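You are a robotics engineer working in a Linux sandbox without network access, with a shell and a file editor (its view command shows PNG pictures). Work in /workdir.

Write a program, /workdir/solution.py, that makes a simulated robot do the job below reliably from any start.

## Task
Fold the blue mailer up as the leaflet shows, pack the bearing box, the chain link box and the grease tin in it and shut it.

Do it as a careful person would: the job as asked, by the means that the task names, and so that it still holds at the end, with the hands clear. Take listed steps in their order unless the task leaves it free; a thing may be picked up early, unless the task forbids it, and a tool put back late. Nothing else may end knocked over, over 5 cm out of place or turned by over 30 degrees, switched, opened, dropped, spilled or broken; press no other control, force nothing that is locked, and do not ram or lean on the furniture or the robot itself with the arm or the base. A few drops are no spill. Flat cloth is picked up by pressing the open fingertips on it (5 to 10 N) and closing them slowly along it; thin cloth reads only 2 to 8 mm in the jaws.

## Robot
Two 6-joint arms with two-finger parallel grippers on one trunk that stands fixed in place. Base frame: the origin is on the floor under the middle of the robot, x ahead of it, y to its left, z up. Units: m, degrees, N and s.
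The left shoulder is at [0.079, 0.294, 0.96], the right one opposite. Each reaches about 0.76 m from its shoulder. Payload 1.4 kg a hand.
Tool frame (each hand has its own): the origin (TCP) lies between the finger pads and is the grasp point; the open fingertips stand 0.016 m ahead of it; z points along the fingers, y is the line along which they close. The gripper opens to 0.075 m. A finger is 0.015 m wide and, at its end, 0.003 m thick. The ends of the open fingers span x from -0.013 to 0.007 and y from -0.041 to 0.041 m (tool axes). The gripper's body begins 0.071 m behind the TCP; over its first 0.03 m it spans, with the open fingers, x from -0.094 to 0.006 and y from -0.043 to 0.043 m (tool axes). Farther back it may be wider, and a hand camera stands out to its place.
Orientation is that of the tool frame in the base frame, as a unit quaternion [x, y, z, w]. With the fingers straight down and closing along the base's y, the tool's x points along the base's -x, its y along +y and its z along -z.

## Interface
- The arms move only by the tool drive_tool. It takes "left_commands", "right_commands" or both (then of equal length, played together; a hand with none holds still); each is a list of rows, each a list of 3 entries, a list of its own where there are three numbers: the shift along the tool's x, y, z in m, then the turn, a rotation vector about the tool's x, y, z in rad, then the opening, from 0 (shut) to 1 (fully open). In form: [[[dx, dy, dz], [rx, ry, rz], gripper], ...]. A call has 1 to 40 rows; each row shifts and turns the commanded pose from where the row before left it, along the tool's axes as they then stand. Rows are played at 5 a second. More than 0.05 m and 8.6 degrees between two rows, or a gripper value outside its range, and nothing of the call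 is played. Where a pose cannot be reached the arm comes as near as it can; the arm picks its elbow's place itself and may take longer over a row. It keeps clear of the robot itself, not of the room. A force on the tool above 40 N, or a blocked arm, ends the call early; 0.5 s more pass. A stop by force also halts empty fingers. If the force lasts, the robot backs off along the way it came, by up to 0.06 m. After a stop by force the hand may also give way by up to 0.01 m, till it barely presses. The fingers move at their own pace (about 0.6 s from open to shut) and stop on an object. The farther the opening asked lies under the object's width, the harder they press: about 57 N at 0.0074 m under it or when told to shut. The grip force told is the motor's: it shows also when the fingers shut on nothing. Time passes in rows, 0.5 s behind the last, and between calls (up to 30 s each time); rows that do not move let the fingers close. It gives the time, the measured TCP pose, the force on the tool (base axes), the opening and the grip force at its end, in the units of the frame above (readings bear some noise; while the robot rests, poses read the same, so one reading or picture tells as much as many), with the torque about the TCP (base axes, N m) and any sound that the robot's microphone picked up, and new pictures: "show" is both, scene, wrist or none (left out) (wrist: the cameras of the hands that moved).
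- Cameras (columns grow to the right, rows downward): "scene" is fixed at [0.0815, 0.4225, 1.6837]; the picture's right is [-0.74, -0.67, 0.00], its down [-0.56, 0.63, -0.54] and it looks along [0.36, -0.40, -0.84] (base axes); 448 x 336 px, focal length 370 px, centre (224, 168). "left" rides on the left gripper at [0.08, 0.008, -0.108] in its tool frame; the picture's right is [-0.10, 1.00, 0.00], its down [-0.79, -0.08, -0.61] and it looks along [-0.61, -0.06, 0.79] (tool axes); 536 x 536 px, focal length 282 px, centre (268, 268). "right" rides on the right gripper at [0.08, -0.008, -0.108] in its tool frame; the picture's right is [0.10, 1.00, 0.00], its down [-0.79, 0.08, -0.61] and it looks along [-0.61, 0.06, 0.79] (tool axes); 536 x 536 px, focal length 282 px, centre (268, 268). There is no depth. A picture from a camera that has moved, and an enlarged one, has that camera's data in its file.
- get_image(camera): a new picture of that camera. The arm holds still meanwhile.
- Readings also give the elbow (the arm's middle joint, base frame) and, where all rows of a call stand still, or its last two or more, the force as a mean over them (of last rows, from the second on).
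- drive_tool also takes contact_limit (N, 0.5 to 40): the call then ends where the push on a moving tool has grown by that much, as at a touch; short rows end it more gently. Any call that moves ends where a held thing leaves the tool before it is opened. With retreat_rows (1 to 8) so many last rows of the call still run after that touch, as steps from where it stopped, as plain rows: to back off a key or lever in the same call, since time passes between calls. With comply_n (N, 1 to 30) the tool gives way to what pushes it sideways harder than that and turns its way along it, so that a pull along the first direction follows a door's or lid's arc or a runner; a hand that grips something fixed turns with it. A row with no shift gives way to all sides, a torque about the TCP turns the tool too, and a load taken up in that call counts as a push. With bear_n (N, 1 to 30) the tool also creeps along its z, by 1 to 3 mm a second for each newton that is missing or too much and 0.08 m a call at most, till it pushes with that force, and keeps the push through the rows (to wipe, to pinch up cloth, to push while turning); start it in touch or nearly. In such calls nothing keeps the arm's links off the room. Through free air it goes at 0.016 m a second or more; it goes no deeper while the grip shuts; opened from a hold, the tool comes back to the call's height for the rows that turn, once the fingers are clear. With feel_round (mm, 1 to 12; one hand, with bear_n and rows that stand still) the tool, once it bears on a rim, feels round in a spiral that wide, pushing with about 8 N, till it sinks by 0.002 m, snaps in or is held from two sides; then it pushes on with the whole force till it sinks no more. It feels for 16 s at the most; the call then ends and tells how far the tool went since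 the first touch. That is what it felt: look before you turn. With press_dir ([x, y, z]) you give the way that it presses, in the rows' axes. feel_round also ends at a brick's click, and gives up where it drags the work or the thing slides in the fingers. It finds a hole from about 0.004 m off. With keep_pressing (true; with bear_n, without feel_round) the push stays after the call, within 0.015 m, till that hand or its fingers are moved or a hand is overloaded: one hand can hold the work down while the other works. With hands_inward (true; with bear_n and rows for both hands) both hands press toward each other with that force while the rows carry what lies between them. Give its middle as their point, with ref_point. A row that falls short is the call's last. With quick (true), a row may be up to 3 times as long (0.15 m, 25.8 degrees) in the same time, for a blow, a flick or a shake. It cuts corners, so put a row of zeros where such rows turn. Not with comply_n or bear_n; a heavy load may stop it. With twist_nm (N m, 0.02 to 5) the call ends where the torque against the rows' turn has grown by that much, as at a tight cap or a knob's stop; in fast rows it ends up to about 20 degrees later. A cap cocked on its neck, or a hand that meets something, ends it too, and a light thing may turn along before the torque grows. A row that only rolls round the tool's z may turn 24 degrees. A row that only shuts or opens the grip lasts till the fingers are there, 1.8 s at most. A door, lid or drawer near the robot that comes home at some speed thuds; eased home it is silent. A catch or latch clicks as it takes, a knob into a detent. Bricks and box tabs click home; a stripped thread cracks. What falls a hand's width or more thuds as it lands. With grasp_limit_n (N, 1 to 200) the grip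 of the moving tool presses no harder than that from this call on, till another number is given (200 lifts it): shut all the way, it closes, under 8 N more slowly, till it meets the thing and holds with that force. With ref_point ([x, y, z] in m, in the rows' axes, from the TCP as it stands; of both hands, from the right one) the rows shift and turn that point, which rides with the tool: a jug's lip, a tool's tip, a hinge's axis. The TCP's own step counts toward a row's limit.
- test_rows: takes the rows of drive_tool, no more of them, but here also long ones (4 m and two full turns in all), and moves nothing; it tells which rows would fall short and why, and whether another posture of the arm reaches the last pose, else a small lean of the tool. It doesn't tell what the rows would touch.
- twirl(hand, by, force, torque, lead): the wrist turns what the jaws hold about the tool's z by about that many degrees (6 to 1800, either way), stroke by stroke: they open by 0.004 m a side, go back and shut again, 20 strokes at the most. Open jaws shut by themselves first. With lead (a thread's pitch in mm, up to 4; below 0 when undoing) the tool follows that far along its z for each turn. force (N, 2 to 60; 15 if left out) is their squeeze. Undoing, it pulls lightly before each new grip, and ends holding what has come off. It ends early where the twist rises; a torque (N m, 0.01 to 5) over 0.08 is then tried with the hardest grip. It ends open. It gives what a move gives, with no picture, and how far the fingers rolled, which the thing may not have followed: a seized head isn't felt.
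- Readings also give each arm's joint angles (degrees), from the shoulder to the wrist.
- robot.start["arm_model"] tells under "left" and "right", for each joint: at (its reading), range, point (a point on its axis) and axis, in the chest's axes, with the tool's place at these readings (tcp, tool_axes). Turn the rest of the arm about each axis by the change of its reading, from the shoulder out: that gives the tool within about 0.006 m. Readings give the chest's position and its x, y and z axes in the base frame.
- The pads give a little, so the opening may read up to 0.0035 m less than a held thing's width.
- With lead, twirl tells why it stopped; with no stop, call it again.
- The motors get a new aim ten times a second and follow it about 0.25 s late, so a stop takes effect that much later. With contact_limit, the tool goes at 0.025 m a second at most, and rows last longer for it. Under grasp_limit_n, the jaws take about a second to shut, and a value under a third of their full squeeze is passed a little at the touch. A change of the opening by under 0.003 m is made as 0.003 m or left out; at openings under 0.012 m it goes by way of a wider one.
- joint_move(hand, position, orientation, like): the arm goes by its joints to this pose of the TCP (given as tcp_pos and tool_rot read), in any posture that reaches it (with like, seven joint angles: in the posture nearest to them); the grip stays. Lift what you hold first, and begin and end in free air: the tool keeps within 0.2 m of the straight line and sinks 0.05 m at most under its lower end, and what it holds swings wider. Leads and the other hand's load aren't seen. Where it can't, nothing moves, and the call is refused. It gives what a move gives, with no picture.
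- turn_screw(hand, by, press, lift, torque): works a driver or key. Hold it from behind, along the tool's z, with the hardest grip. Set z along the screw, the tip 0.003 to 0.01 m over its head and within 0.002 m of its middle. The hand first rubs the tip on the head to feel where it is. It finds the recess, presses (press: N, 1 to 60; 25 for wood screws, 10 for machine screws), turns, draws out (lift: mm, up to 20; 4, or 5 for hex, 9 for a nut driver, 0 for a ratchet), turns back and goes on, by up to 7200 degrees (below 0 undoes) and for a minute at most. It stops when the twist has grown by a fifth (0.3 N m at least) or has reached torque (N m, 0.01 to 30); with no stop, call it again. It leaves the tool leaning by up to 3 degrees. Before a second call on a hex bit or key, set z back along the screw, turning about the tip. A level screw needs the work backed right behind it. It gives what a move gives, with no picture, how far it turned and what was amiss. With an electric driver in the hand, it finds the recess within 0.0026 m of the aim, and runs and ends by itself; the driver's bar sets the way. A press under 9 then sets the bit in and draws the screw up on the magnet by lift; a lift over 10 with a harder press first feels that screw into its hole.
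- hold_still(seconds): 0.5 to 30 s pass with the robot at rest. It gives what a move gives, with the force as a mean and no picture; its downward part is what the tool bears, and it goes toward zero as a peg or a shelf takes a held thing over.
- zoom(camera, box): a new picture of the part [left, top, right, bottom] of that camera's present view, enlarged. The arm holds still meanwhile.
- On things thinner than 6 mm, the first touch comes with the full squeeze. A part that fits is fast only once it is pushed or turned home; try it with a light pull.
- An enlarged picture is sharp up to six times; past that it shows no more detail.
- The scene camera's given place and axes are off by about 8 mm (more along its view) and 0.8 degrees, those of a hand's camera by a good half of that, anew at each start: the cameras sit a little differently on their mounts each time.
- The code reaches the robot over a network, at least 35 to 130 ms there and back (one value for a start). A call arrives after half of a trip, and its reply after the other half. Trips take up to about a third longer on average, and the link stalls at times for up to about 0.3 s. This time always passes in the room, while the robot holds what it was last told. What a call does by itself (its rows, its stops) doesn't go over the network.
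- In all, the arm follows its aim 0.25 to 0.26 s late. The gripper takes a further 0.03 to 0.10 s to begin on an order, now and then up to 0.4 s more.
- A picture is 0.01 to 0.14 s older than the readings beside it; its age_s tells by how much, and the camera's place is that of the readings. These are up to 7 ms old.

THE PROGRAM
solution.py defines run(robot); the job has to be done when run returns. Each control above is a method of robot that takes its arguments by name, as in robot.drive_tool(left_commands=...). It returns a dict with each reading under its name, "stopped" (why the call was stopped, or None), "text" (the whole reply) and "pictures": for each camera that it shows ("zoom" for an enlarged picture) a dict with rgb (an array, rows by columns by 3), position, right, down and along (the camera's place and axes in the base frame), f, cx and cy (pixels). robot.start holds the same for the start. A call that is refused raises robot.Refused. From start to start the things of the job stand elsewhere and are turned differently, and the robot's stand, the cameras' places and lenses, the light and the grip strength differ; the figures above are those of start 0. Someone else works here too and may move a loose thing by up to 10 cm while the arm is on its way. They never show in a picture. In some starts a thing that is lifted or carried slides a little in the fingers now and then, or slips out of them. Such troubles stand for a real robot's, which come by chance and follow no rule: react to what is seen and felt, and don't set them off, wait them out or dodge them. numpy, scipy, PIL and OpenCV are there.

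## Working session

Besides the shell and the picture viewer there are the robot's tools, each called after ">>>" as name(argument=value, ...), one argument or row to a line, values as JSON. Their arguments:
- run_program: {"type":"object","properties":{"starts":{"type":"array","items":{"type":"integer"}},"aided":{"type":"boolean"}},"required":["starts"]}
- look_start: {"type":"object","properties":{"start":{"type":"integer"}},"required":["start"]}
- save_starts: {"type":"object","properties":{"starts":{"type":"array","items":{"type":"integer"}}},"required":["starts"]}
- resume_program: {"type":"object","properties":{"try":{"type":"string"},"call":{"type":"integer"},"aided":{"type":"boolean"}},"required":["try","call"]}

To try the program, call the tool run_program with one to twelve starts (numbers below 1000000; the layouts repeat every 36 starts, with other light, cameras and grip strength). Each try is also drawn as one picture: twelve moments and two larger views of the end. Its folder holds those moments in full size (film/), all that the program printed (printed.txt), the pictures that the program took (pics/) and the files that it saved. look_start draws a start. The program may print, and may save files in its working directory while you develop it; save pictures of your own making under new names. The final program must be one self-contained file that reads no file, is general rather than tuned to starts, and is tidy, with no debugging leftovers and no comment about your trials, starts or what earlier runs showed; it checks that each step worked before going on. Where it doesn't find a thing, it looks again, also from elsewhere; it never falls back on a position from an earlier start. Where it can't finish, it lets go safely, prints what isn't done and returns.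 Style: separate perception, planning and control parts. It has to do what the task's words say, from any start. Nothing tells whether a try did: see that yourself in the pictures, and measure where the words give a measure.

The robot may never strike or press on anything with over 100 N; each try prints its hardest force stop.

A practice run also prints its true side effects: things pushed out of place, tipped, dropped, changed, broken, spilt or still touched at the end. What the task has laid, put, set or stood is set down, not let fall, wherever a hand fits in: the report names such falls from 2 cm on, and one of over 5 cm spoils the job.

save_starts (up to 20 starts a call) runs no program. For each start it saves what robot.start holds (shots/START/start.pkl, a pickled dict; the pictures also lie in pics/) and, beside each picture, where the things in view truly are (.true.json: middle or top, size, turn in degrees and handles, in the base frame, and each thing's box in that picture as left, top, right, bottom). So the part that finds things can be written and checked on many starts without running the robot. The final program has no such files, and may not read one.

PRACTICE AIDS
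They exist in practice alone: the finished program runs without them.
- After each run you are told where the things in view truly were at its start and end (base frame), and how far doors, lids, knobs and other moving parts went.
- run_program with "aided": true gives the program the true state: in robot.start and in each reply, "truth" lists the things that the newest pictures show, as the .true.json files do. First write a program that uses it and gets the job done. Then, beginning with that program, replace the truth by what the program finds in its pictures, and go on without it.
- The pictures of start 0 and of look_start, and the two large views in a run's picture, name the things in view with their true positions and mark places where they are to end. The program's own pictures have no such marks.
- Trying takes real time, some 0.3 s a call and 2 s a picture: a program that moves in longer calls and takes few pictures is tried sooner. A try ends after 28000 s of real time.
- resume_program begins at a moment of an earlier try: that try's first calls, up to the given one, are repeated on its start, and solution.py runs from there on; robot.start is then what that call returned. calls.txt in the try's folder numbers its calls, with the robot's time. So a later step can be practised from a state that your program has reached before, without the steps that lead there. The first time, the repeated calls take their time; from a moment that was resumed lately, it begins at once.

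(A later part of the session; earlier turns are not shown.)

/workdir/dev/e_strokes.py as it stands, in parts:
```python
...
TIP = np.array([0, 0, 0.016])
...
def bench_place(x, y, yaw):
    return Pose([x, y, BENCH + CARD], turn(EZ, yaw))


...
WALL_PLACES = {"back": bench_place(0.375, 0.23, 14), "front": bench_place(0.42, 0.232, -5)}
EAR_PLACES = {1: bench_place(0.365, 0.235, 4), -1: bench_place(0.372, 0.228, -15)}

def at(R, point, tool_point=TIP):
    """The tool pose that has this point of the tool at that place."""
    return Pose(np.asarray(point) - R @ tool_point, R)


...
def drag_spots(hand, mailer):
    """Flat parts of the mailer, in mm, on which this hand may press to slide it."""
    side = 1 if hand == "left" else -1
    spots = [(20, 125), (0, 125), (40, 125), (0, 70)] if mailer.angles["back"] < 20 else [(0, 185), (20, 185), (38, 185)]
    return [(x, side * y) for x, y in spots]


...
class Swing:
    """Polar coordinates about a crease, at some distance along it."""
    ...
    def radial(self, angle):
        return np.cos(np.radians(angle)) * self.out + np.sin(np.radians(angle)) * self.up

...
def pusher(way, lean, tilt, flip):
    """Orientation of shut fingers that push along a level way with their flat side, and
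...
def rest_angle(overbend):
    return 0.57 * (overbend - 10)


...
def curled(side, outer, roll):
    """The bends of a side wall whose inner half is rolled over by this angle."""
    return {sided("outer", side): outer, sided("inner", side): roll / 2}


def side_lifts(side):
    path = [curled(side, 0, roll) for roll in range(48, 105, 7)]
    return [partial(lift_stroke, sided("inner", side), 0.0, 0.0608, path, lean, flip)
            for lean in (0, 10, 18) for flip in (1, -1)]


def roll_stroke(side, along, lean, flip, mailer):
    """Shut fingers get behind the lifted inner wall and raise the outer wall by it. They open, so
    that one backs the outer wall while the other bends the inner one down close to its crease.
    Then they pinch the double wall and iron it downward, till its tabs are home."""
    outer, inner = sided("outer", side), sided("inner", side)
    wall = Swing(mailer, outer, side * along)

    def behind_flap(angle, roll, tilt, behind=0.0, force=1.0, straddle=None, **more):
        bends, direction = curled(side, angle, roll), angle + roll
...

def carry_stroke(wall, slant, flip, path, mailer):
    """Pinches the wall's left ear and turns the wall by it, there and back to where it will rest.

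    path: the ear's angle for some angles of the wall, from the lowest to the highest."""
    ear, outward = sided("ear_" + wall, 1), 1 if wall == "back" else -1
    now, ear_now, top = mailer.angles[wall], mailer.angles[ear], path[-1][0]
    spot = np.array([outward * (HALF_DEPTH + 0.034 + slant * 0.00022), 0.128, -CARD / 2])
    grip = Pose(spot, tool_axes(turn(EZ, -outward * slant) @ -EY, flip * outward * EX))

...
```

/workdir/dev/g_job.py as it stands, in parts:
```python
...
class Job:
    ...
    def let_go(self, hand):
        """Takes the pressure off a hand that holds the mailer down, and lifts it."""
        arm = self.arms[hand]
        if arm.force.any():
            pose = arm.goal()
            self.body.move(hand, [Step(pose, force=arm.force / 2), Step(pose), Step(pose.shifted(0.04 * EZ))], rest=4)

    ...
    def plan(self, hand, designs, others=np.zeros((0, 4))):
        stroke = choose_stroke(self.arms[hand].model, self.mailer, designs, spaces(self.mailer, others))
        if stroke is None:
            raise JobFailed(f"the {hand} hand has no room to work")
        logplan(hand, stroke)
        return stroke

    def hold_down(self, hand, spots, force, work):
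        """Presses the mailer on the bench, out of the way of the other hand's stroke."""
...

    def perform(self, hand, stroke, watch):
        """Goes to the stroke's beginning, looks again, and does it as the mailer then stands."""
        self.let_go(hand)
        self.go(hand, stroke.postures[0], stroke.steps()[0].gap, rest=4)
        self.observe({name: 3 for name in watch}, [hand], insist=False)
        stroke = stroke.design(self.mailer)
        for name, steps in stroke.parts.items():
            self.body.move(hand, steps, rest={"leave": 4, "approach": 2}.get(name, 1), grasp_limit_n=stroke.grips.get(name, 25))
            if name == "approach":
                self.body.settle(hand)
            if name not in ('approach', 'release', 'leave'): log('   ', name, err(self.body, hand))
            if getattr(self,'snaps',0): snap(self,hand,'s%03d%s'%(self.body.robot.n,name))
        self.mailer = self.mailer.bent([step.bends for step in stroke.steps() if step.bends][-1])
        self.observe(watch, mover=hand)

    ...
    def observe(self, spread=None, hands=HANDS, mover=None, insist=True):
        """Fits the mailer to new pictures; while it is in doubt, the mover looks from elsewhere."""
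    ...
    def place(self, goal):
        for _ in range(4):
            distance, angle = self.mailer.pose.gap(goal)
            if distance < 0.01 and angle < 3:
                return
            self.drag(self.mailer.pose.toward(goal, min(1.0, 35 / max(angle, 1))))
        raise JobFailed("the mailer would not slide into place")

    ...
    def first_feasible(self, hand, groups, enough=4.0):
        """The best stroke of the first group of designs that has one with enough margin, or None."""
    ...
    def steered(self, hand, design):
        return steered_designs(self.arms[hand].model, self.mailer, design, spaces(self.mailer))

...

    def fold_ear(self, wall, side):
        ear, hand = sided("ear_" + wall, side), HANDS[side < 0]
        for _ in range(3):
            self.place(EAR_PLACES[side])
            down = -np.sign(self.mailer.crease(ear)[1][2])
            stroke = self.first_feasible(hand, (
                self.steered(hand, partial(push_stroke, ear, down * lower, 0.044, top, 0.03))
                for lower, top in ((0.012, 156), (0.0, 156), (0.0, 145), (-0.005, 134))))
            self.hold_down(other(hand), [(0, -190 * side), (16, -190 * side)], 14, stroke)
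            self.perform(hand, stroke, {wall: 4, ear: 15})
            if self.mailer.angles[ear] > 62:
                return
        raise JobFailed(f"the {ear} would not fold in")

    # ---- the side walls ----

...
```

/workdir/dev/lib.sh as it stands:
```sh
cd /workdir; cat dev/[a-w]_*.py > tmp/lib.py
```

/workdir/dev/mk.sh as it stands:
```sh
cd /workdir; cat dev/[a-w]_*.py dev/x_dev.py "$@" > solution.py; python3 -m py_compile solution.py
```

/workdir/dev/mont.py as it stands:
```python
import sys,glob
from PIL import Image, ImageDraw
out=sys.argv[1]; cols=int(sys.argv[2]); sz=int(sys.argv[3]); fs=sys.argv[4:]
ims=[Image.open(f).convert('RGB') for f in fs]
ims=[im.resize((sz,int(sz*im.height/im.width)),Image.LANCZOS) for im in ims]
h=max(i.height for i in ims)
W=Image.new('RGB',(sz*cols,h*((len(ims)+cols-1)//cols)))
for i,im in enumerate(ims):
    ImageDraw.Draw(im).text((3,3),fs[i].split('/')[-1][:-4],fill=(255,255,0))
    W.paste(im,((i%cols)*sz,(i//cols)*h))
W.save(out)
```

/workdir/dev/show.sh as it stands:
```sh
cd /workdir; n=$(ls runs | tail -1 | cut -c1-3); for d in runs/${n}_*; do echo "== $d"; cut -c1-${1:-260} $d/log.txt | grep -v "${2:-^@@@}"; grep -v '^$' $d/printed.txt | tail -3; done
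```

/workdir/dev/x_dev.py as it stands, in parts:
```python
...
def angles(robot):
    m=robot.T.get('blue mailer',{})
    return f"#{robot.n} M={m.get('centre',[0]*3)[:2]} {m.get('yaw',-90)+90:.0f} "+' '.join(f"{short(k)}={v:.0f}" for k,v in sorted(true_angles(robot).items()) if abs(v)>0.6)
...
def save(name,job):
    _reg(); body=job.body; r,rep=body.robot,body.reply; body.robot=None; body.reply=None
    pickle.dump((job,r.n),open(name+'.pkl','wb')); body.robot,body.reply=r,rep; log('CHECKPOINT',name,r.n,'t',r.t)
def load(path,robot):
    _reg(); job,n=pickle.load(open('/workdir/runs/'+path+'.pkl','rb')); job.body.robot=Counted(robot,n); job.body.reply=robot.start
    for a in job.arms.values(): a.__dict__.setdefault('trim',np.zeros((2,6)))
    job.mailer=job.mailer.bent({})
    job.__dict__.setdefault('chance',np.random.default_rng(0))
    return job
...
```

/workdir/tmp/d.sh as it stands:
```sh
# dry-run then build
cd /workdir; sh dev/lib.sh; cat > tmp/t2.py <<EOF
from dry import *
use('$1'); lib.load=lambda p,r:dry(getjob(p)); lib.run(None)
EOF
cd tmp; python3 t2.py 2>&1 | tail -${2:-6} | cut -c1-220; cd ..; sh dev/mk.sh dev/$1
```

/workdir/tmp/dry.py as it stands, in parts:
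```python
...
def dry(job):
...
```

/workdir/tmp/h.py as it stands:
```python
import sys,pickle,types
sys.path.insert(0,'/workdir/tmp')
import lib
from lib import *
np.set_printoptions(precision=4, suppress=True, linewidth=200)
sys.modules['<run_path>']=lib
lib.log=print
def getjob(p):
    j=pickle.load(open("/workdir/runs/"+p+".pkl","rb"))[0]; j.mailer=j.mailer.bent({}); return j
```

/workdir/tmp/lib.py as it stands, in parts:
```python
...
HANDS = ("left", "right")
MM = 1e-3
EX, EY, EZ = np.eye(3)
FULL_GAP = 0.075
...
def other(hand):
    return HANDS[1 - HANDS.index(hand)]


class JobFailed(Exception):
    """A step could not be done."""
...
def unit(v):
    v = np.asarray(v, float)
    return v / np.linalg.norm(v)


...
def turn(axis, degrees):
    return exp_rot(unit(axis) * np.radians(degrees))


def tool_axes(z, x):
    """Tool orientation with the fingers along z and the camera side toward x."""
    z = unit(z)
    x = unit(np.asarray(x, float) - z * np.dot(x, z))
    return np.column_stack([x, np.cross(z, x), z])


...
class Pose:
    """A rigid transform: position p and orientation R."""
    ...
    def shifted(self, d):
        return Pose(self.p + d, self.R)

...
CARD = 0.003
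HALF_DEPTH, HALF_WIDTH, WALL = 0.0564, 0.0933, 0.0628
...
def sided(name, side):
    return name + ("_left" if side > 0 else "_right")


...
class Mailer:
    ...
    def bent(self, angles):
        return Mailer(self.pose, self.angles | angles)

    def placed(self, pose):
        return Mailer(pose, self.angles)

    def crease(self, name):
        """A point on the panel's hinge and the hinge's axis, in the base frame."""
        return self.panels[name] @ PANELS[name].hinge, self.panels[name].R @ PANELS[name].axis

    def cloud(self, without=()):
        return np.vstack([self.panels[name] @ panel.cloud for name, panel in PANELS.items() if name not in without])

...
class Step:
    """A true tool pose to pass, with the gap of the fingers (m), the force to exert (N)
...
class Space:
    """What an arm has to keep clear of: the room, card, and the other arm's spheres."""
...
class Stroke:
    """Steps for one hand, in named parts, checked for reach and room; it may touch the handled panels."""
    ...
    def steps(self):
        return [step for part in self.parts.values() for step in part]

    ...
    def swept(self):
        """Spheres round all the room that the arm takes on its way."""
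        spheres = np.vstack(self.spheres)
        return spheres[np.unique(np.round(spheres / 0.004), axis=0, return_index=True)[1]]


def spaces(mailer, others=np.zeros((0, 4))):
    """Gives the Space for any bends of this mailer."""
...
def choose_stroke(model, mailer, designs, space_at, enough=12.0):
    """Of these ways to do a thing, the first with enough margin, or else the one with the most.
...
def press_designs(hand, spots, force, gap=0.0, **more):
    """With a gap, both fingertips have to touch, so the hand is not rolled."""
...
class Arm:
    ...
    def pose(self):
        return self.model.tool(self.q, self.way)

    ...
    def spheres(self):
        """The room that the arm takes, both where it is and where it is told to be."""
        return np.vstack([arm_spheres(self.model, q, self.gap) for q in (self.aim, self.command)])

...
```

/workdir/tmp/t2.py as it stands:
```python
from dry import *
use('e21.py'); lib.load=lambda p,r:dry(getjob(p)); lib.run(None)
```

```bash
cd /workdir; python3 - <<'E'
s=open('dev/e_strokes.py').read()
a=s.index('def roll_stroke'); b=s.index('def carry_stroke')
new='''def side_panels(side):
    return tuple(sided(name, side) for name in ("outer", "top", "inner", "ear_front", "ear_back"))


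def raise_side_stroke(side, along, lean, flip, mailer):
    """Shut fingers get behind the lifted inner wall and raise the outer wall by it."""
    outer, inner = sided("outer", side), sided("inner", side)
    wall = Swing(mailer, outer, side * along)

    def step(angle, roll, behind=0.0, force=0.0):
        bends, direction = curled(side, angle, roll), angle + roll
        R, corner = pusher(-wall.out, lean, 22, flip)
        edge = Swing(mailer.bent(bends), inner, side * along).point(roll / 2, 0.0608, -CARD / 2)
        face = max(direction, 83)
        point = edge - 0.025 * wall.radial(face) - behind * wall.radial(face + 90)
        return Step(at(R, point, corner), force=force * wall.radial(direction + 90), bends=bends)

    now, rolled = mailer.angles[outer], 2 * mailer.angles[inner]
    roll, rest = max(rolled + 12, 56), max(rolled, 32)
    start, clear = step(now, rolled, 0.012), step(46, rest, 0.015)
    return Stroke(
        handled=side_panels(side),
        approach=[Step(start.pose.shifted(0.04 * EZ), gap=0.0), start],
        work=[step(now, r, force=1) for r in np.linspace(rolled, roll, 3)]
        + [step(angle, roll, force=1.5) for angle in np.linspace(now, 92, 10)[1:]],
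        leave=[step(92 - 46 * k, roll + k * (rest - roll)) for k in np.linspace(0.2, 1, 5)]
        + [clear, Step(clear.pose.shifted(0.04 * EZ))])


def roll_stroke(side, along, lean, flip, mailer):
    """Astride the half raised side, one finger backs the outer wall while the other rolls the
    inner one over the ears and down; then the two pinch its tabs home."""
    outer, inner = sided("outer", side), sided("inner", side)
    wall = Swing(mailer, outer, side * along)

    def astride(angle, roll, radius, tilt, gap, behind=0.0, **more):
        """The outer fingertip is behind the outer wall, at this radius."""
        R, corner = pusher(-wall.out, lean, tilt, flip)
        corner[1] = -np.sign(corner[1]) * gap / 2
        return Step(at(R, wall.point(angle, radius, -CARD / 2 - behind), corner), gap=gap,
                    bends=curled(side, angle, roll), **more)

    now, rolled = mailer.angles[outer], 2 * mailer.angles[inner]
    roll = max(rolled, 60)
    start = astride(now, rolled, 0.05, 44, 0.046, behind=0.006)
    flap = Swing(mailer, inner, side * along)
    ahead = max(0.0, (flap.point(rolled / 2, 0.045) - start.pose @ TIP) @ wall.out + 0.03) * (now + rolled < 135)
    start.pose = start.pose.shifted(ahead * wall.out)
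    sweep = [astride(now + k * (89 - now), rolled + k * (roll - rolled), 0.05, 44, 0.046, force=-2 * k * wall.out)
             for k in np.linspace(0.2, 1, 5)]
    rolling = [astride(90, max(roll, r), radius * MM, tilt, gap * MM, force=-2 * EZ, speed=0.02)
               for r, radius, tilt, gap in ((75, 50, 35, 44), (90, 48, 25, 41), (115, 45, 10, 37),
                                            (140, 38, 3, 30), (160, 28, 0, 21))]
    last = astride(90, 180, 0.022, 0, 0.01)
    return Stroke(
        handled=side_panels(side),
        approach=[Step(start.pose @ Pose(-0.03 * EZ), gap=start.gap), start],
        sweep=sweep, work=rolling[:2], work2=rolling[2:],
        pinch=[last] + [Step(last.pose, gap=0.0)] * 15,
        leave=[Step(last.pose, gap=0.026)] * 4 + [Step(last.pose @ Pose(-0.06 * EZ), bends=last.bends)])


def side_designs(stroke, side):
    return [partial(stroke, side, along, lean, flip)
            for along in (-0.01, -0.018) for lean in (26, 32, 20, 38) for flip in (-1, 1)]


UPRIGHT = 87.5


def brace_stroke(side, lean, flip, mailer):
    """The open fingertips press on the top edges of two folded ears and draw them together,
    which holds the front and the back wall upright."""
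    ears = [sided("ear_front", side), sided("ear_back", side)]
    goal = {"front": UPRIGHT, "back": UPRIGHT} | dict.fromkeys(ears, 92)

    def step(share, force=0.0, **more):
        bends = {name: mailer.angles[name] + share * (angle - mailer.angles[name]) for name, angle in goal.items()}
        front, back = (mailer.bent(bends).panels[ear] @ [x, side * 0.131, -CARD / 2] for ear, x in zip(ears, (-0.1074, 0.1074)))
        y = flip * unit(back - front)
        z = mailer.pose.R @ turn(EX, -side * lean) @ -EZ
        R = tool_axes(z - y * (z @ y), np.cross(y, z))
        gap = np.linalg.norm(back - front) - 0.006
        step = Step(at(R, (front + back) / 2), gap=gap, force=-force * EZ, bends=bends, **more)
        step.fits = gap < FULL_GAP
        return step

    start = step(0)
    return Stroke(
        handled=tuple(ears),
        approach=[Step(start.pose.shifted(0.035 * EZ), gap=start.gap), Step(start.pose.shifted(0.008 * EZ))],
        press=[step(0, speed=0.015), step(0, 3), step(0, 6), step(0, 6)],
        work=[step(share, 7) for share in np.linspace(0, 1, 9)[1:]] + [step(1, 9)])


def brace_designs(side):
    return [partial(brace_stroke, side, lean, flip) for lean in (0, 10, 18, 26, 34) for flip in (1, -1)]


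def turn_ear_stroke(side, top, first, last, flip, mailer):
    """Pinches an ear of the front wall from above, turns it in to the top angle and lets it back.

    first and last: how far the fingers slant off the ear's crease at the two ends of the turn."""
    ear = sided("ear_front", side)
    now, standing = mailer.angles[ear], mailer.angles["front"]
    rest = max(now, rest_angle(top))

    def held(angle):
        share = np.clip((angle - now) / (top - now), 0, 1)
        z = turn(EZ, -side * (first + share * (last - first))) @ EX
        grip = Pose([-HALF_DEPTH - 0.04, side * 0.127, -CARD / 2], tool_axes(z, flip * np.cross(EZ, z)))
        bends = {ear: angle, "front": standing + min(1, 3 * share) * max(0, 80 - standing)}
        return Step(mailer.bent(bends).panels[ear] @ grip, bends=bends)

    start, end = held(now), held(rest)
    return Stroke(
        handled=(ear,),
        approach=[Step(start.pose @ Pose(-0.045 * EZ), gap=0.022), start],
        grasp=[Step(start.pose, gap=0.008), Step(start.pose, gap=0.0), Step(start.pose)],
        work=[held(angle) for angle in np.linspace(now, top, 2 + int(top - now) // 12)[1:]],
        back=[held(angle) for angle in np.linspace(top, rest, 6)[1:]],
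        leave=[Step(end.pose, gap=0.02)] * 3 + [Step(end.pose @ Pose(-0.045 * EZ), bends=end.bends)])


def turn_ear_designs(side, top):
    return [partial(turn_ear_stroke, side, top, first, last, flip)
            for first in (0, 15, 30, -12) for last in (0, -15, 15, -30) for flip in (1, -1)]


'''
s=s[:a]+new+s[b:]
s=s.replace("-1: bench_place(0.372, 0.228, -15)}","-1: bench_place(0.362, 0.212, -27)}")
open('dev/e_strokes.py','w').write(s)
s=open('dev/g_job.py').read()
a=s.index('    def fold_ear')
new='''    def fold_front_ear(self, side):
        ear = sided("ear_front", side)
        for _ in range(3):
            stroke = self.first_feasible("left", [turn_ear_designs(side, top) for top in (150, 135)])
            self.hold_down("right", [(x, y) for y in (-190, -150) for x in (0, 16, 32)], 10, stroke)
            self.perform("left", stroke, {"front": 4, ear: 15})
            if self.mailer.angles[ear] > 60:
                return
        raise JobFailed(f"the {ear} would not fold in")

    def fold_back_ear(self, side):
        ear, hand = sided("ear_back", side), HANDS[side < 0]
        for _ in range(3):
            self.place(EAR_PLACES[side])
            down = -np.sign(self.mailer.crease(ear)[1][2])
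            stroke = self.first_feasible(hand, (
                self.steered(hand, partial(push_stroke, ear, down * lower, 0.044, 120 if side > 0 else 140, 0.03))
                for lower in (0.012, 0.0, -0.005)))
            self.hold_down(other(hand), [(0, -190 * side), (16, -190 * side)], 14, stroke)
            self.perform(hand, stroke, {"back": 4, ear: 15})
            if self.mailer.angles[ear] > 52:
                return
        raise JobFailed(f"the {ear} would not fold in")

    # ---- the side walls ----

    def raise_side(self, side):
        hand, (outer, inner) = HANDS[side < 0], curled(side, 0, 0)
        spots = [(x, -y * side) for y in (25, 40, 55) for x in (0, -8)]
        for _ in range(6):
            if self.mailer.angles[outer] > 35:
                return
            designs = side_designs(raise_side_stroke, side) if self.mailer.angles[inner] > 10 else side_lifts(side)
            stroke = self.first_feasible(hand, [designs])
            self.hold_down(other(hand), spots, 14, stroke)
            self.perform(hand, stroke, {outer: 10, inner: 10, sided("ear_back", side): 8})
            save('s%d' % self.body.robot.n, self)
        raise JobFailed(f"the {outer} wall would not rise")

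    def brace_walls(self, side):
        hand = HANDS[side < 0]
        for each in HANDS:
            self.let_go(each)
        stroke = self.first_feasible(hand, [brace_designs(side)])
        self.perform(hand, stroke, dict.fromkeys(stroke.steps()[-1].bends, 5), stay=True)

    def roll_side(self, side):
        hand = HANDS[side < 0]
        stroke = self.plan(hand, side_designs(roll_stroke, side), self.arms[other(hand)].spheres())
        self.perform(hand, stroke, dict.fromkeys(curled(side, 0, 0), 10))


'''
s=s[:a]+new
s=s.replace("def perform(self, hand, stroke, watch):","def perform(self, hand, stroke, watch, stay=False):")
s=s.replace("self.observe(watch, mover=hand)","self.observe(watch, mover=other(hand) if stay else hand)")
open('dev/g_job.py','w').write(s)
E
cat > dev/e25.py <<'E'
@guarded
def run(robot):
    job=load('033_start0/c4',robot)
    job.place(EAR_PLACES[1])
    job.fold_front_ear(1)
    job.fold_back_ear(1)
    save('d1',job)
    job.place(EAR_PLACES[-1])
    job.fold_back_ear(-1)
    job.fold_front_ear(-1)
    save('d2',job)
    job.place(bench_place(0.372,0.232,-3))
    save('d3',job)
    job.raise_side(1)
    job.snaps=1
    job.brace_walls(-1)
    save('d4',job)
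    job.roll_side(1)
    save('d5',job)
E
sh tmp/d.sh e25.py 30
```

```text
plan right press_stroke right [ 0  -0.185 0  ] (15, 0, 0) 8 m26
plan left press_stroke left [0  0.185 0  ] (0, 0, 0) 8 m28
plan left turn_ear_stroke 1 150 0 0 -1 m14
hold right (array([ 0.  , -0.19,  0.  ]), (15, 0, 0)) 23.4
plan left push_stroke ear_back_left -0.012 0.044 120 0.03 z[-0 -0.5 -0.9] x[-0.5 -0.8 0.4] z[-0 -0.7 -0.7] x[-0.5 -0.6 0.6] m15
hold right (array([ 0.  , -0.19,  0.  ]), (15, 0, 0)) 23.4
Traceback (most recent call last):
  File "/workdir/tmp/t2.py", line 2, in <module>
    use('e25.py'); lib.load=lambda p,r:dry(getjob(p)); lib.run(None)
                                                       ~~~~~~~^^^^^^
  File "<string>", line 8, in run
  File "/workdir/tmp/lib.py", line 1814, in place
    self.drag(self.mailer.pose.toward(goal, min(1.0, 35 / max(angle, 1))))
    ~~~~~~~~~^^^^^^^^^^^^^^^^^^^^^^^^^^^^^^^^^^^^^^^^^^^^^^^^^^^^^^^^^^^^^
  File "/workdir/tmp/lib.py", line 1789, in drag
    strokes[hand] = self.plan(hand, press_designs(hand, drag_spots(hand, self.mailer), 8, goal=goal), taken)
                    ~~~~~~~~~^^^^^^^^^^^^^^^^^^^^^^^^^^^^^^^^^^^^^^^^^^^^^^^^^^^^^^^^^^^^^^^^^^^^^^^^^^^^^^^
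  File "/workdir/tmp/lib.py", line 1695, in plan
    raise JobFailed(f"the {hand} hand has no room to work")
lib.JobFailed: the right hand has no room to work
```

```bash
cd /workdir; cat tmp/top.py | head -40; ls shots | wc -l
```

```text
import sys,pickle,json,glob; sys.path.insert(0,'/workdir/tmp')
from lib import *
tiles=[]
for s in range(36):
    st=pickle.load(open(f'/workdir/shots/{s}/start.pkl','rb'))
    cell=.005; xs=np.arange(1.05,-.05,-cell); ys=np.arange(.85,-.55,-cell)
    g=np.stack(np.meshgrid(xs,ys,[.74],indexing='ij'),-1)[:,:,0]
    im=np.zeros(g.shape[:2]+(3,),'u1')
    for c in ('right','left','scene'):
        v=View(st['pictures'][c]); px=v.project(g); ok=v.shows(px,1)&((v.pose.inverse()@g)[...,2]>.03)
        col=np.stack([sample(v.rgb[...,k].astype('f4'),px) for k in range(3)],-1)
        dark=col.max(-1)<45
        ok&=~(dark&(im.max(-1)>0)); im[ok]=col[ok]
    for x in (.2,.4,.6,.8): cv2.line(im,(0,int((1.05-x)/cell)),(8,int((1.05-x)/cell)),(255,255,0))
    cv2.drawMarker(im,(int((.85-.1)/cell),int((1.05-.4)/cell)),(255,0,0),markerSize=8)
    cv2.putText(im,str(s),(12,16),0,.6,(255,255,255),2); tiles.append(im)
M=np.vstack([np.hstack(tiles[r*6:r*6+6]) for r in range(6)]); cv2.imwrite('/workdir/tmp/top.png',M[...,::-1]); print(M.shape)
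36
```

View /workdir/tmp/top.png

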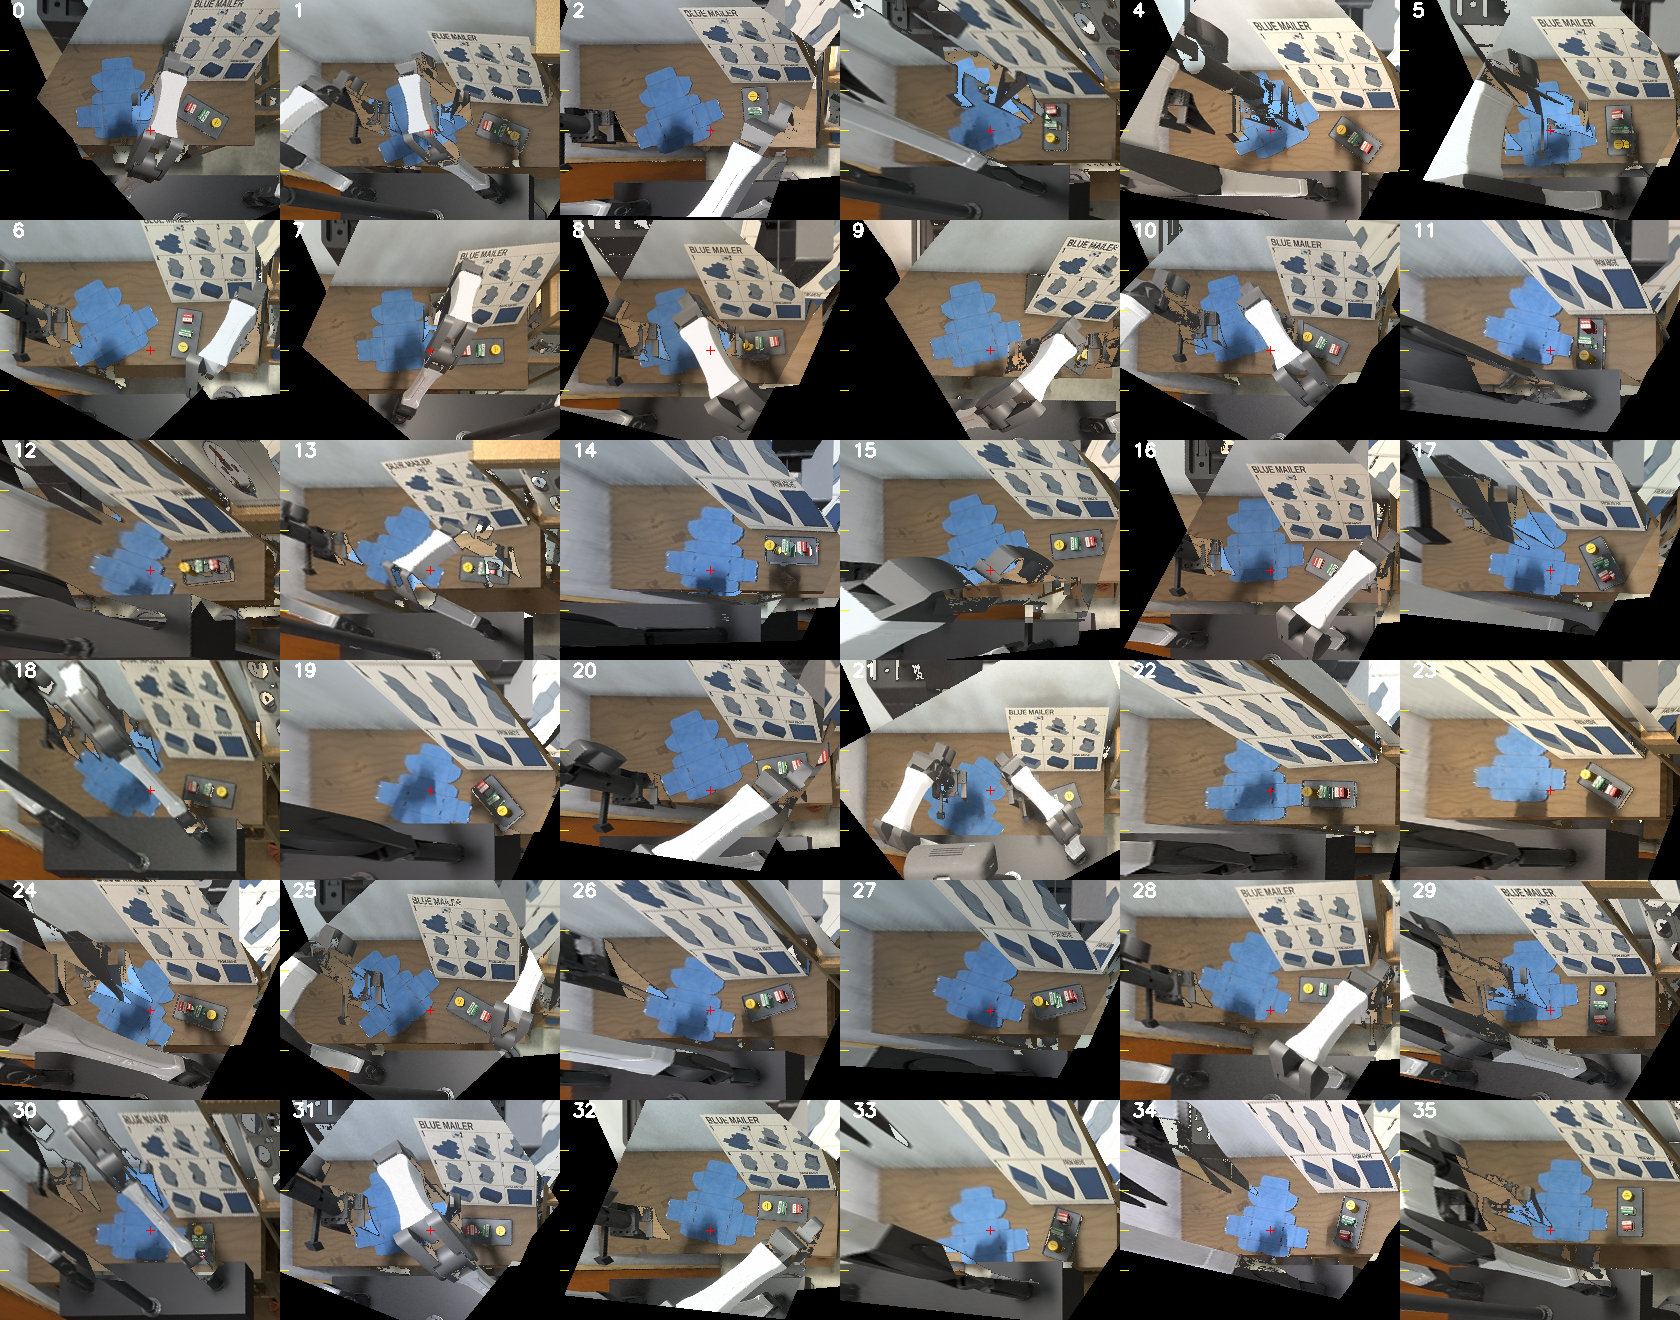

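```bash
cd /workdir; cat > tmp/t.py <<'E'
from dry import *
job=dry(getjob('033_start0/c4')); M0=job.mailer.bent({'back':72,'ear_back_left':63,'ear_front_left':80})
ear='ear_back_right'; model=job.arms['right'].model
for place in ((0.39,0.222,-18),(0.405,0.222,-23),(0.42,0.222,-28),(0.42,0.222,-20)):
  M=job.mailer=M0.placed(bench_place(*place)); sp=spaces(M); down=-np.sign(M.crease(ear)[1][2])
  out=[]
  for lower in (0.012,0.0):
    s=choose_stroke(model,M,job.steered('right',partial(push_stroke,ear,down*lower,0.044,140,0.03)),sp)
    out.append(None if s is None else round(s.merit))
  s=choose_stroke(job.arms['left'].model,M,turn_ear_designs(-1,150),sp)
  print(place,out,s and round(s.merit),flush=True)
E
cd tmp; time python3 t.py | cut -c1-420
```

```text
(0.39, 0.222, -18) [5, 8] 14
(0.405, 0.222, -23) [11, 14] 14
(0.42, 0.222, -28) [11, 14] 14
(0.42, 0.222, -20) [4, 5] 14
real	0m28.542s
user	0m28.654s
sys	0m0.040s
```

```bash
cd /workdir; sed -i 's/-1: bench_place(0.362, 0.212, -27)}/-1: bench_place(0.41, 0.222, -26)}/' dev/e_strokes.py; python3 - <<'E'
s=open('/workdir/dev/e_strokes.py').read()
s=s.replace("else [(0, 185), (20, 185), (38, 185)]","else [(0, 185), (20, 185), (38, 185), (30, 150)]")
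open('/workdir/dev/e_strokes.py','w').write(s)
E
sh tmp/d.sh e25.py 30
```

```text
plan right press_stroke right [ 0  -0.185 0  ] (15, 0, 0) 8 m26
plan left press_stroke left [0  0.185 0  ] (0, 0, 0) 8 m28
plan left turn_ear_stroke 1 150 0 0 -1 m14
hold right (array([ 0.  , -0.19,  0.  ]), (15, 0, 0)) 23.4
plan left push_stroke ear_back_left -0.012 0.044 120 0.03 z[-0 -0.5 -0.9] x[-0.5 -0.8 0.4] z[-0 -0.7 -0.7] x[-0.5 -0.6 0.6] m15
hold right (array([ 0.  , -0.19,  0.  ]), (15, 0, 0)) 23.4
plan right press_stroke right [ 0.02 -0.185 0  ] (15, 0, 0) 8 m15
plan left press_stroke left [0  0.185 0  ] (15, -80, 90) 8 m17
plan right push_stroke ear_back_right 0.012 0.044 140 0.03 z[-0.1 0.8 -0.6] x[-1 -0.2 0 ] z[ 0.4 0.7 -0.6] x[-0.9 0.5 0 ] m13
hold left (array([0.  , 0.19, 0.  ]), (0, 0, 0)) 25.0
plan left turn_ear_stroke -1 150 0 0 1 m14
Traceback (most recent call last):
  File "/workdir/tmp/t2.py", line 2, in <module>
    use('e25.py'); lib.load=lambda p,r:dry(getjob(p)); lib.run(None)
                                                       ~~~~~~~^^^^^^
  File "<string>", line 10, in run
  File "/workdir/tmp/lib.py", line 1863, in fold_front_ear
    self.hold_down("right", [(x, y) for y in (-190, -150) for x in (0, 16, 32)], 10, stroke)
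    ~~~~~~~~~~~~~~^^^^^^^^^^^^^^^^^^^^^^^^^^^^^^^^^^^^^^^^^^^^^^^^^^^^^^^^^^^^^^^^^^^^^^^^^^
  File "/workdir/tmp/lib.py", line 1710, in hold_down
    raise JobFailed(f"the {hand} hand has no room to hold the mailer down")
lib.JobFailed: the right hand has no room to hold the mailer down
```

```bash
cd /workdir; cat > tmp/t.py <<'E'
from dry import *
job=dry(getjob('033_start0/c4')); M0=job.mailer.bent({'back':72,'ear_back_left':63,'ear_front_left':80})
ear='ear_front_right'
for place in ((0.365,0.235,4),(0.375,0.23,14),(0.42,0.232,-5)):
  M=job.mailer=M0.placed(bench_place(*place)); sp=spaces(M); down=-np.sign(M.crease(ear)[1][2])
  for d in turn_ear_designs(-1,150)[:12]:
    s=choose_stroke(job.arms['left'].model,M,[d],sp)
    if s is None or s.merit<4: continue
    space=Space(M.cloud(),s.swept())
    h=choose_stroke(job.arms['right'].model,M,press_designs('right',[(0,-205),(30,-205)],10,0.06,push=np.zeros(3)),lambda *_:space)
    print(place,d.args,round(s.merit),h and (round(h.merit),h.design.args[1:3]),flush=True)
  s=choose_stroke(job.arms['right'].model,M,job.steered('right',partial(push_stroke,ear,down*0.006,0.044,145,0.03)),sp)
  print('push',s and round(s.merit))
E
cd tmp; time python3 t.py | cut -c1-420
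```

```text
(0.365, 0.235, 4) (-1, 150, 0, 0, 1) 14 None
(0.365, 0.235, 4) (-1, 150, 0, -15, 1) 10 None
(0.365, 0.235, 4) (-1, 150, 0, 15, 1) 16 None
(0.365, 0.235, 4) (-1, 150, 0, -30, 1) 6 None
(0.365, 0.235, 4) (-1, 150, 15, 0, 1) 14 None
(0.365, 0.235, 4) (-1, 150, 15, -15, 1) 10 None
push 20
(0.375, 0.23, 14) (-1, 150, 0, 0, 1) 14 None
(0.375, 0.23, 14) (-1, 150, 0, -15, 1) 10 None
(0.375, 0.23, 14) (-1, 150, 0, 15, 1) 16 None
(0.375, 0.23, 14) (-1, 150, 15, 0, 1) 14 None
(0.375, 0.23, 14) (-1, 150, 15, -15, 1) 10 None
push 19
(0.42, 0.232, -5) (-1, 150, 0, 0, 1) 14 None
(0.42, 0.232, -5) (-1, 150, 0, -15, 1) 10 None
(0.42, 0.232, -5) (-1, 150, 0, 15, 1) 16 None
(0.42, 0.232, -5) (-1, 150, 0, -30, 1) 6 None
(0.42, 0.232, -5) (-1, 150, 15, 0, 1) 14 None
(0.42, 0.232, -5) (-1, 150, 15, -15, 1) 10 None
push 20
real	0m20.200s
user	0m18.352s
sys	0m1.470s
```

```bash
cd /workdir; python3 - <<'E'
s=open('dev/e_strokes.py').read()
a=s.index('def turn_ear_stroke'); b=s.index('def carry_stroke')
open('tmp/turn_ear.txt','w').write(s[a:b])
s=s[:a]+s[b:]
a=s.index('EAR_PLACES ='); b=s.index('\n',a)
s=s[:a]+'''EAR_PLACES = dict.fromkeys([("back", 1), ("front", 1), ("front", -1)], bench_place(0.365, 0.235, 4)) | {
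    ("back", -1): bench_place(0.41, 0.222, -26)}
SIDE_PLACES = {1: bench_place(0.372, 0.232, -3), -1: bench_place(0.372, 0.232, -3)}'''+s[b:]
open('dev/e_strokes.py','w').write(s)
s=open('dev/g_job.py').read()
a=s.index('    def fold_front_ear'); b=s.index('    # ---- the side walls')
s=s[:a]+'''    def fold_ear(self, wall, side):
        ear, hand = sided("ear_" + wall, side), HANDS[side < 0]
        for _ in range(3):
            self.place(EAR_PLACES[wall, side])
            down = -np.sign(self.mailer.crease(ear)[1][2])
            stroke = self.first_feasible(hand, (
                self.steered(hand, partial(push_stroke, ear, down * lower, 0.044, 140, 0.03))
                for lower in (0.012, 0.0, -0.005)))
            self.hold_down(other(hand), [(x, -190 * side) for x in (0, 16, 32)], 14, stroke)
            self.perform(hand, stroke, {wall: 4, ear: 15})
            if self.mailer.angles[ear] > 58:
                return
        raise JobFailed(f"the {ear} would not fold in")

'''+s[b:]
open('dev/g_job.py','w').write(s)
E
cat > dev/e25.py <<'E'
@guarded
def run(robot):
    job=load('033_start0/c4',robot)
    for wall,side in EAR_PLACES:
        job.fold_ear(wall,side)
    save('d2',job)
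    job.place(SIDE_PLACES[1])
    save('d3',job)
    job.raise_side(1)
    job.snaps=1
    job.brace_walls(-1)
    save('d4',job)
    job.roll_side(1)
    save('d5',job)
E
sh tmp/d.sh e25.py 16
```

```text
plan left push_stroke ear_front_left 0.012 0.044 140 0.03 z[ 0.2 -0.4 -0.9] x[-0.1 -0.9 0.4] z[ 0.2 -0.4 -0.9] x[-0.5 -0.8 0.2] m20
hold right (array([ 0.  , -0.19,  0.  ]), (15, 0, 0)) 23.4
plan right push_stroke ear_front_right -0.012 0.044 140 0.03 z[ 0.3 0.6 -0.7] x[-0.7 0.7 0.3] z[ 0.3 0.6 -0.7] x[-0.7 0.7 0.3] m12
hold left (array([0.  , 0.19, 0.  ]), (0, 0, 0)) 28.5
plan right press_stroke right [ 0.02 -0.185 0  ] (15, 0, 0) 8 m15
plan left press_stroke left [0  0.185 0  ] (15, -80, 90) 8 m17
plan right push_stroke ear_back_right 0.012 0.044 140 0.03 z[-0.1 0.8 -0.6] x[-1 -0.2 0 ] z[ 0.4 0.7 -0.6] x[-0.9 0.5 0 ] m11
hold left (array([0.  , 0.19, 0.  ]), (0, 0, 0)) 25.0
plan right press_stroke right [ 0  -0.185 0  ] (0, 50, 0) 8 m19
plan left press_stroke left [0  0.185 0  ] (0, 0, 0) 8 m26
plan left lift_stroke inner_left 0.0 0.061 10 -1 m17
hold right (array([ 0.   , -0.025,  0.   ]), (40, 25, 0)) 18.6
plan left raise_side_stroke 1 -0.01 26 -1 m40
hold right (array([ 0.   , -0.025,  0.   ]), (40, 25, 0)) 18.6
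plan right brace_stroke -1 34 -1 m20
plan left roll_stroke 1 -0.01 26 -1 m21
```

>>> resume_program(
  try="033_start0",
  call=180,
  aided=true,
)

```text
start 0: the program ran to its end; ended at 729 s after 130 calls; force stops 0; side effects: spares mailer right front ear is still touched; spares mailer right back ear is still touched; picture: runs/049_start0/film.png
truly, at the start (base frame, m): blue mailer middle [0.488, 0.246, 0.741], turned -85.0 degrees; bearing box middle [0.511, -0.099, 0.752], turned -27.0 degrees; blue mailer inside top [0.492, 0.246, 0.743], turned -85.0 degrees; chain link box middle [0.473, -0.162, 0.752], turned -34.0 degrees; grease tin middle [0.436, -0.224, 0.753], turned -31.0 degrees; blue mailer front wall middle [0.401, 0.238, 0.741], turned to 0.0 degrees (shut 90.0, open 0.0); blue mailer right front ear middle [0.412, 0.124, 0.741], turned to -0.0 degrees (shut 90.0, open 0.0); blue mailer left front ear middle [0.392, 0.353, 0.741], turned to -0.0 degrees (shut 90.0, open 0.0); blue mailer right outer wall middle [0.499, 0.121, 0.741], turned to -0.0 degrees (shut 90.0, open 0.0); blue mailer right wall top middle [0.502, 0.087, 0.741], turned to 0.0 degrees (shut 90.0, open 0.0); blue mailer left outer wall middle [0.477, 0.37, 0.741], turned to -0.0 degrees (shut 90.0, open 0.0); blue mailer right inner wall middle [0.505, 0.053, 0.741], turned to 0.0 degrees (shut 90.0, open 0.0); blue mailer back wall middle [0.576, 0.254, 0.741], turned to -0.0 degrees (shut 90.0, open 0.0); blue mailer left wall top middle [0.474, 0.405, 0.741], turned to 0.0 degrees (shut 90.0, open 0.0); blue mailer right back ear middle [0.584, 0.139, 0.741], turned to 0.0 degrees (shut 90.0, open 0.0); blue mailer left inner wall middle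 [0.471, 0.439, 0.741], turned to 0.0 degrees (shut 90.0, open 0.0)
truly, at the end (base frame, m): blue mailer middle [0.38, 0.235, 0.741], turned -93.0 degrees; bearing box middle [0.511, -0.099, 0.752], turned -27.0 degrees; blue mailer inside top [0.384, 0.235, 0.743], turned -93.0 degrees; chain link box middle [0.473, -0.162, 0.752], turned -34.0 degrees; grease tin middle [0.436, -0.224, 0.753], turned -31.0 degrees; blue mailer right front ear middle [0.337, 0.142, 0.775], turned to 77.9 degrees (shut 90.0, open 0.0); blue mailer right back ear middle [0.412, 0.138, 0.775], turned to 77.6 degrees (shut 90.0, open 0.0); blue mailer right outer wall middle [0.373, 0.111, 0.741], turned to -0.0 degrees (shut 90.0, open 0.0); blue mailer right wall top middle [0.371, 0.076, 0.742], turned to 0.3 degrees (shut 90.0, open 0.0); blue mailer right lid wing middle [0.451, 0.126, 0.858], turned to -1.2 degrees (shut 90.0, open 0.0); blue mailer front wall middle [0.318, 0.239, 0.772], turned to 80.3 degrees (shut 90.0, open 0.0); blue mailer right inner wall middle [0.369, 0.042, 0.742], turned to 0.1 degrees (shut 90.0, open 0.0); blue mailer back wall middle [0.441, 0.232, 0.773], turned to 80.4 degrees (shut 90.0, open 0.0); blue mailer lid middle [0.456, 0.231, 0.858], turned to -0.5 degrees (shut 90.0, open 0.0); blue mailer left front ear middle [0.348, 0.333, 0.775], turned to 76.0 degrees (shut 90.0, open 0.0); blue mailer tuck flap middle [0.471, 0.23, 0.939], turned to -0.0 degrees (shut 90.0, open 0.0)
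truly, parts that move: blue mailer front wall turns from 90 (shut) to 0 (open) degrees: 0 at the start, 0 to 80.4 on the way, 80.3 at the end; blue mailer right front ear turns from 90 (shut) to 0 (open) degrees: -0 at the start, -1.1 to 145.1 on the way, 77.9 at the end; blue mailer left front ear turns from 90 (shut) to 0 (open) degrees: -0 at the start, -5.6 to 148.1 on the way, 76 at the end; blue mailer right outer wall turns from 90 (shut) to 0 (open) degrees: -0 at the start, -1 to -0 on the way, -0 at the end; blue mailer right wall top turns from 90 (shut) to 0 (open) degrees: 0 at the start, -0.2 to 0.4 on the way, 0.3 at the end; blue mailer left outer wall turns from 90 (shut) to 0 (open) degrees: -0 at the start, -0 to 86.9 on the way, 36.5 at the end; blue mailer right inner wall turns from 90 (shut) to 0 (open) degrees: 0 at the start, 0 to 0.2 on the way, 0.1 at the end; blue mailer back wall turns from 90 (shut) to 0 (open) degrees: -0 at the start, -0 to 80.5 on the way, 80.4 at the end
```

```bash
cd /workdir; sh dev/show.sh 200 'settle\|press_stroke\|^hold\|^    [a-z]\|^plan\|M=\[[0-9., ]*\] [-0-9.]* t0$'
```

```text
== runs/049_start0
  see#185 [0.422 0.232] -4.8 s0.87/252 
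  see#190 [0.372 0.233] 1.6 s0.90/185 ['floor']
  see#193 [0.368 0.234] 3.1 s0.85/210 ['floor']
      #196 back=74
  see#200 [0.368 0.236] 3.2 s0.98/97 
      #202 ebL=137
      #203 ebL=70
  see#205 [0.368 0.234] 3.4 s0.94/197 back=73 ebL=71 
  see#211 [0.37  0.233] 3.8 s0.97/143 
      #213 efL=148 front=72
      #214 efL=76
  see#216 [0.368 0.234] 3.6 s0.97/196 front=73 efL=76 
  see#222 [0.367 0.237] 3.4 s0.95/150 
      #224 efR=145
      #225 efR=75
  see#227 [0.369 0.235] 3.0 s0.96/318 front=73 efR=74 
  see#232 [0.368 0.236] 3.3 s0.99/274 
  see#237 [0.404 0.221] -21.5 s0.93/158 ['floor']
  see#240 [0.408 0.222] -24.8 s0.95/162 ['floor']
  see#247 [0.408 0.224] -24.5 s0.96/279 
      #249 back=70 ebR=142
      #250 ebR=73
  see#252 [0.409 0.223] -25.1 s0.96/370 back=69 ebR=73 
CHECKPOINT d2 252 t 601.4
  see#257 [0.406 0.222] -25.0 s0.88/287 
  see#262 [0.377 0.229] -6.6 s0.94/186 ['floor']
  see#265 [0.374 0.231] -4.6 s0.92/190 ['floor']
  see#268 [0.372 0.232] -3.8 s0.93/193 ['floor']
CHECKPOINT d3 270 t 632.0
  see#275 [0.372 0.231] -3.7 s0.94/121 
      #278 innerL=12 topL=42
      #279 topL=63
      #280 innerL=0 topL=26
  see#282 [0.371 0.233] -3.8 s0.95/184 ebL=70 outerL=0 innerL=13(0) 
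CHECKPOINT s282 282 t 663.8
  see#288 [0.373 0.231] -3.5 s0.93/189 innerL=13(0) 
      #290 ebL=89 efL=88 innerL=8 outerL=87 topL=54
      #291 ebL=70 efL=76 innerL=1 outerL=42 topL=30
  see#293 [0.372 0.231] -3.7 s0.82/329 ebL=70 outerL=42 innerL=16(1) ebR=70(73) 
CHECKPOINT s293 293 t 694.1
  see#296 [0.372 0.234] -4.2 s0.96/273 innerL=16(1) 
snap s299approach #300 M=[0.38, 0.235] -3 back=70 ebL=70 ebR=73 efL=76 efR=75 front=72 innerL=1 outerL=42 topL=30 wingR=-1 tip [   4.6 -100.3   73.8] err [2 3 6] F [-1 -1  0]
snap s301press #302 M=[0.38, 0.235] -3 back=72 ebL=70 ebR=74 efL=76 efR=75 front=72 innerL=1 outerL=42 topL=30 wingR=-1 tip [  -2.3 -102.6   59. ] err [-3 -1 -2] F [ 1 -1 11]
      #303 back=80 ebR=77 front=80 outerL=36
snap s303work #304 M=[0.38, 0.235] -3 back=80 ebL=73 ebR=77 efL=76 efR=77 front=80 innerL=1 outerL=36 topL=30 wingR=-1 tip [  -2.8 -102.6   49.8] err [ -4 -13   0] F [-3 -5 12]
  see#306 [0.373 0.231] -3.8 s0.89/468 front=80 back=80 efL=74(76) innerL=15(1) ebR=78 efR=91(77) ['ear_front_right']
      #307 efR=78
  see#308 [0.372 0.231] -3.6 s0.89/653 front=80 back=80 innerL=15(1) ebR=78 efR=91(78) ['ear_front_right']
  see#310 [0.373 0.232] -3.6 s0.90/884 front=80 back=80 ebR=79 efR=81(78) 
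CHECKPOINT d4 310 t 728.5
EXC JobFailed('the left hand has no room to work') [('roll_side', 1869), ('plan', 1667)]
```

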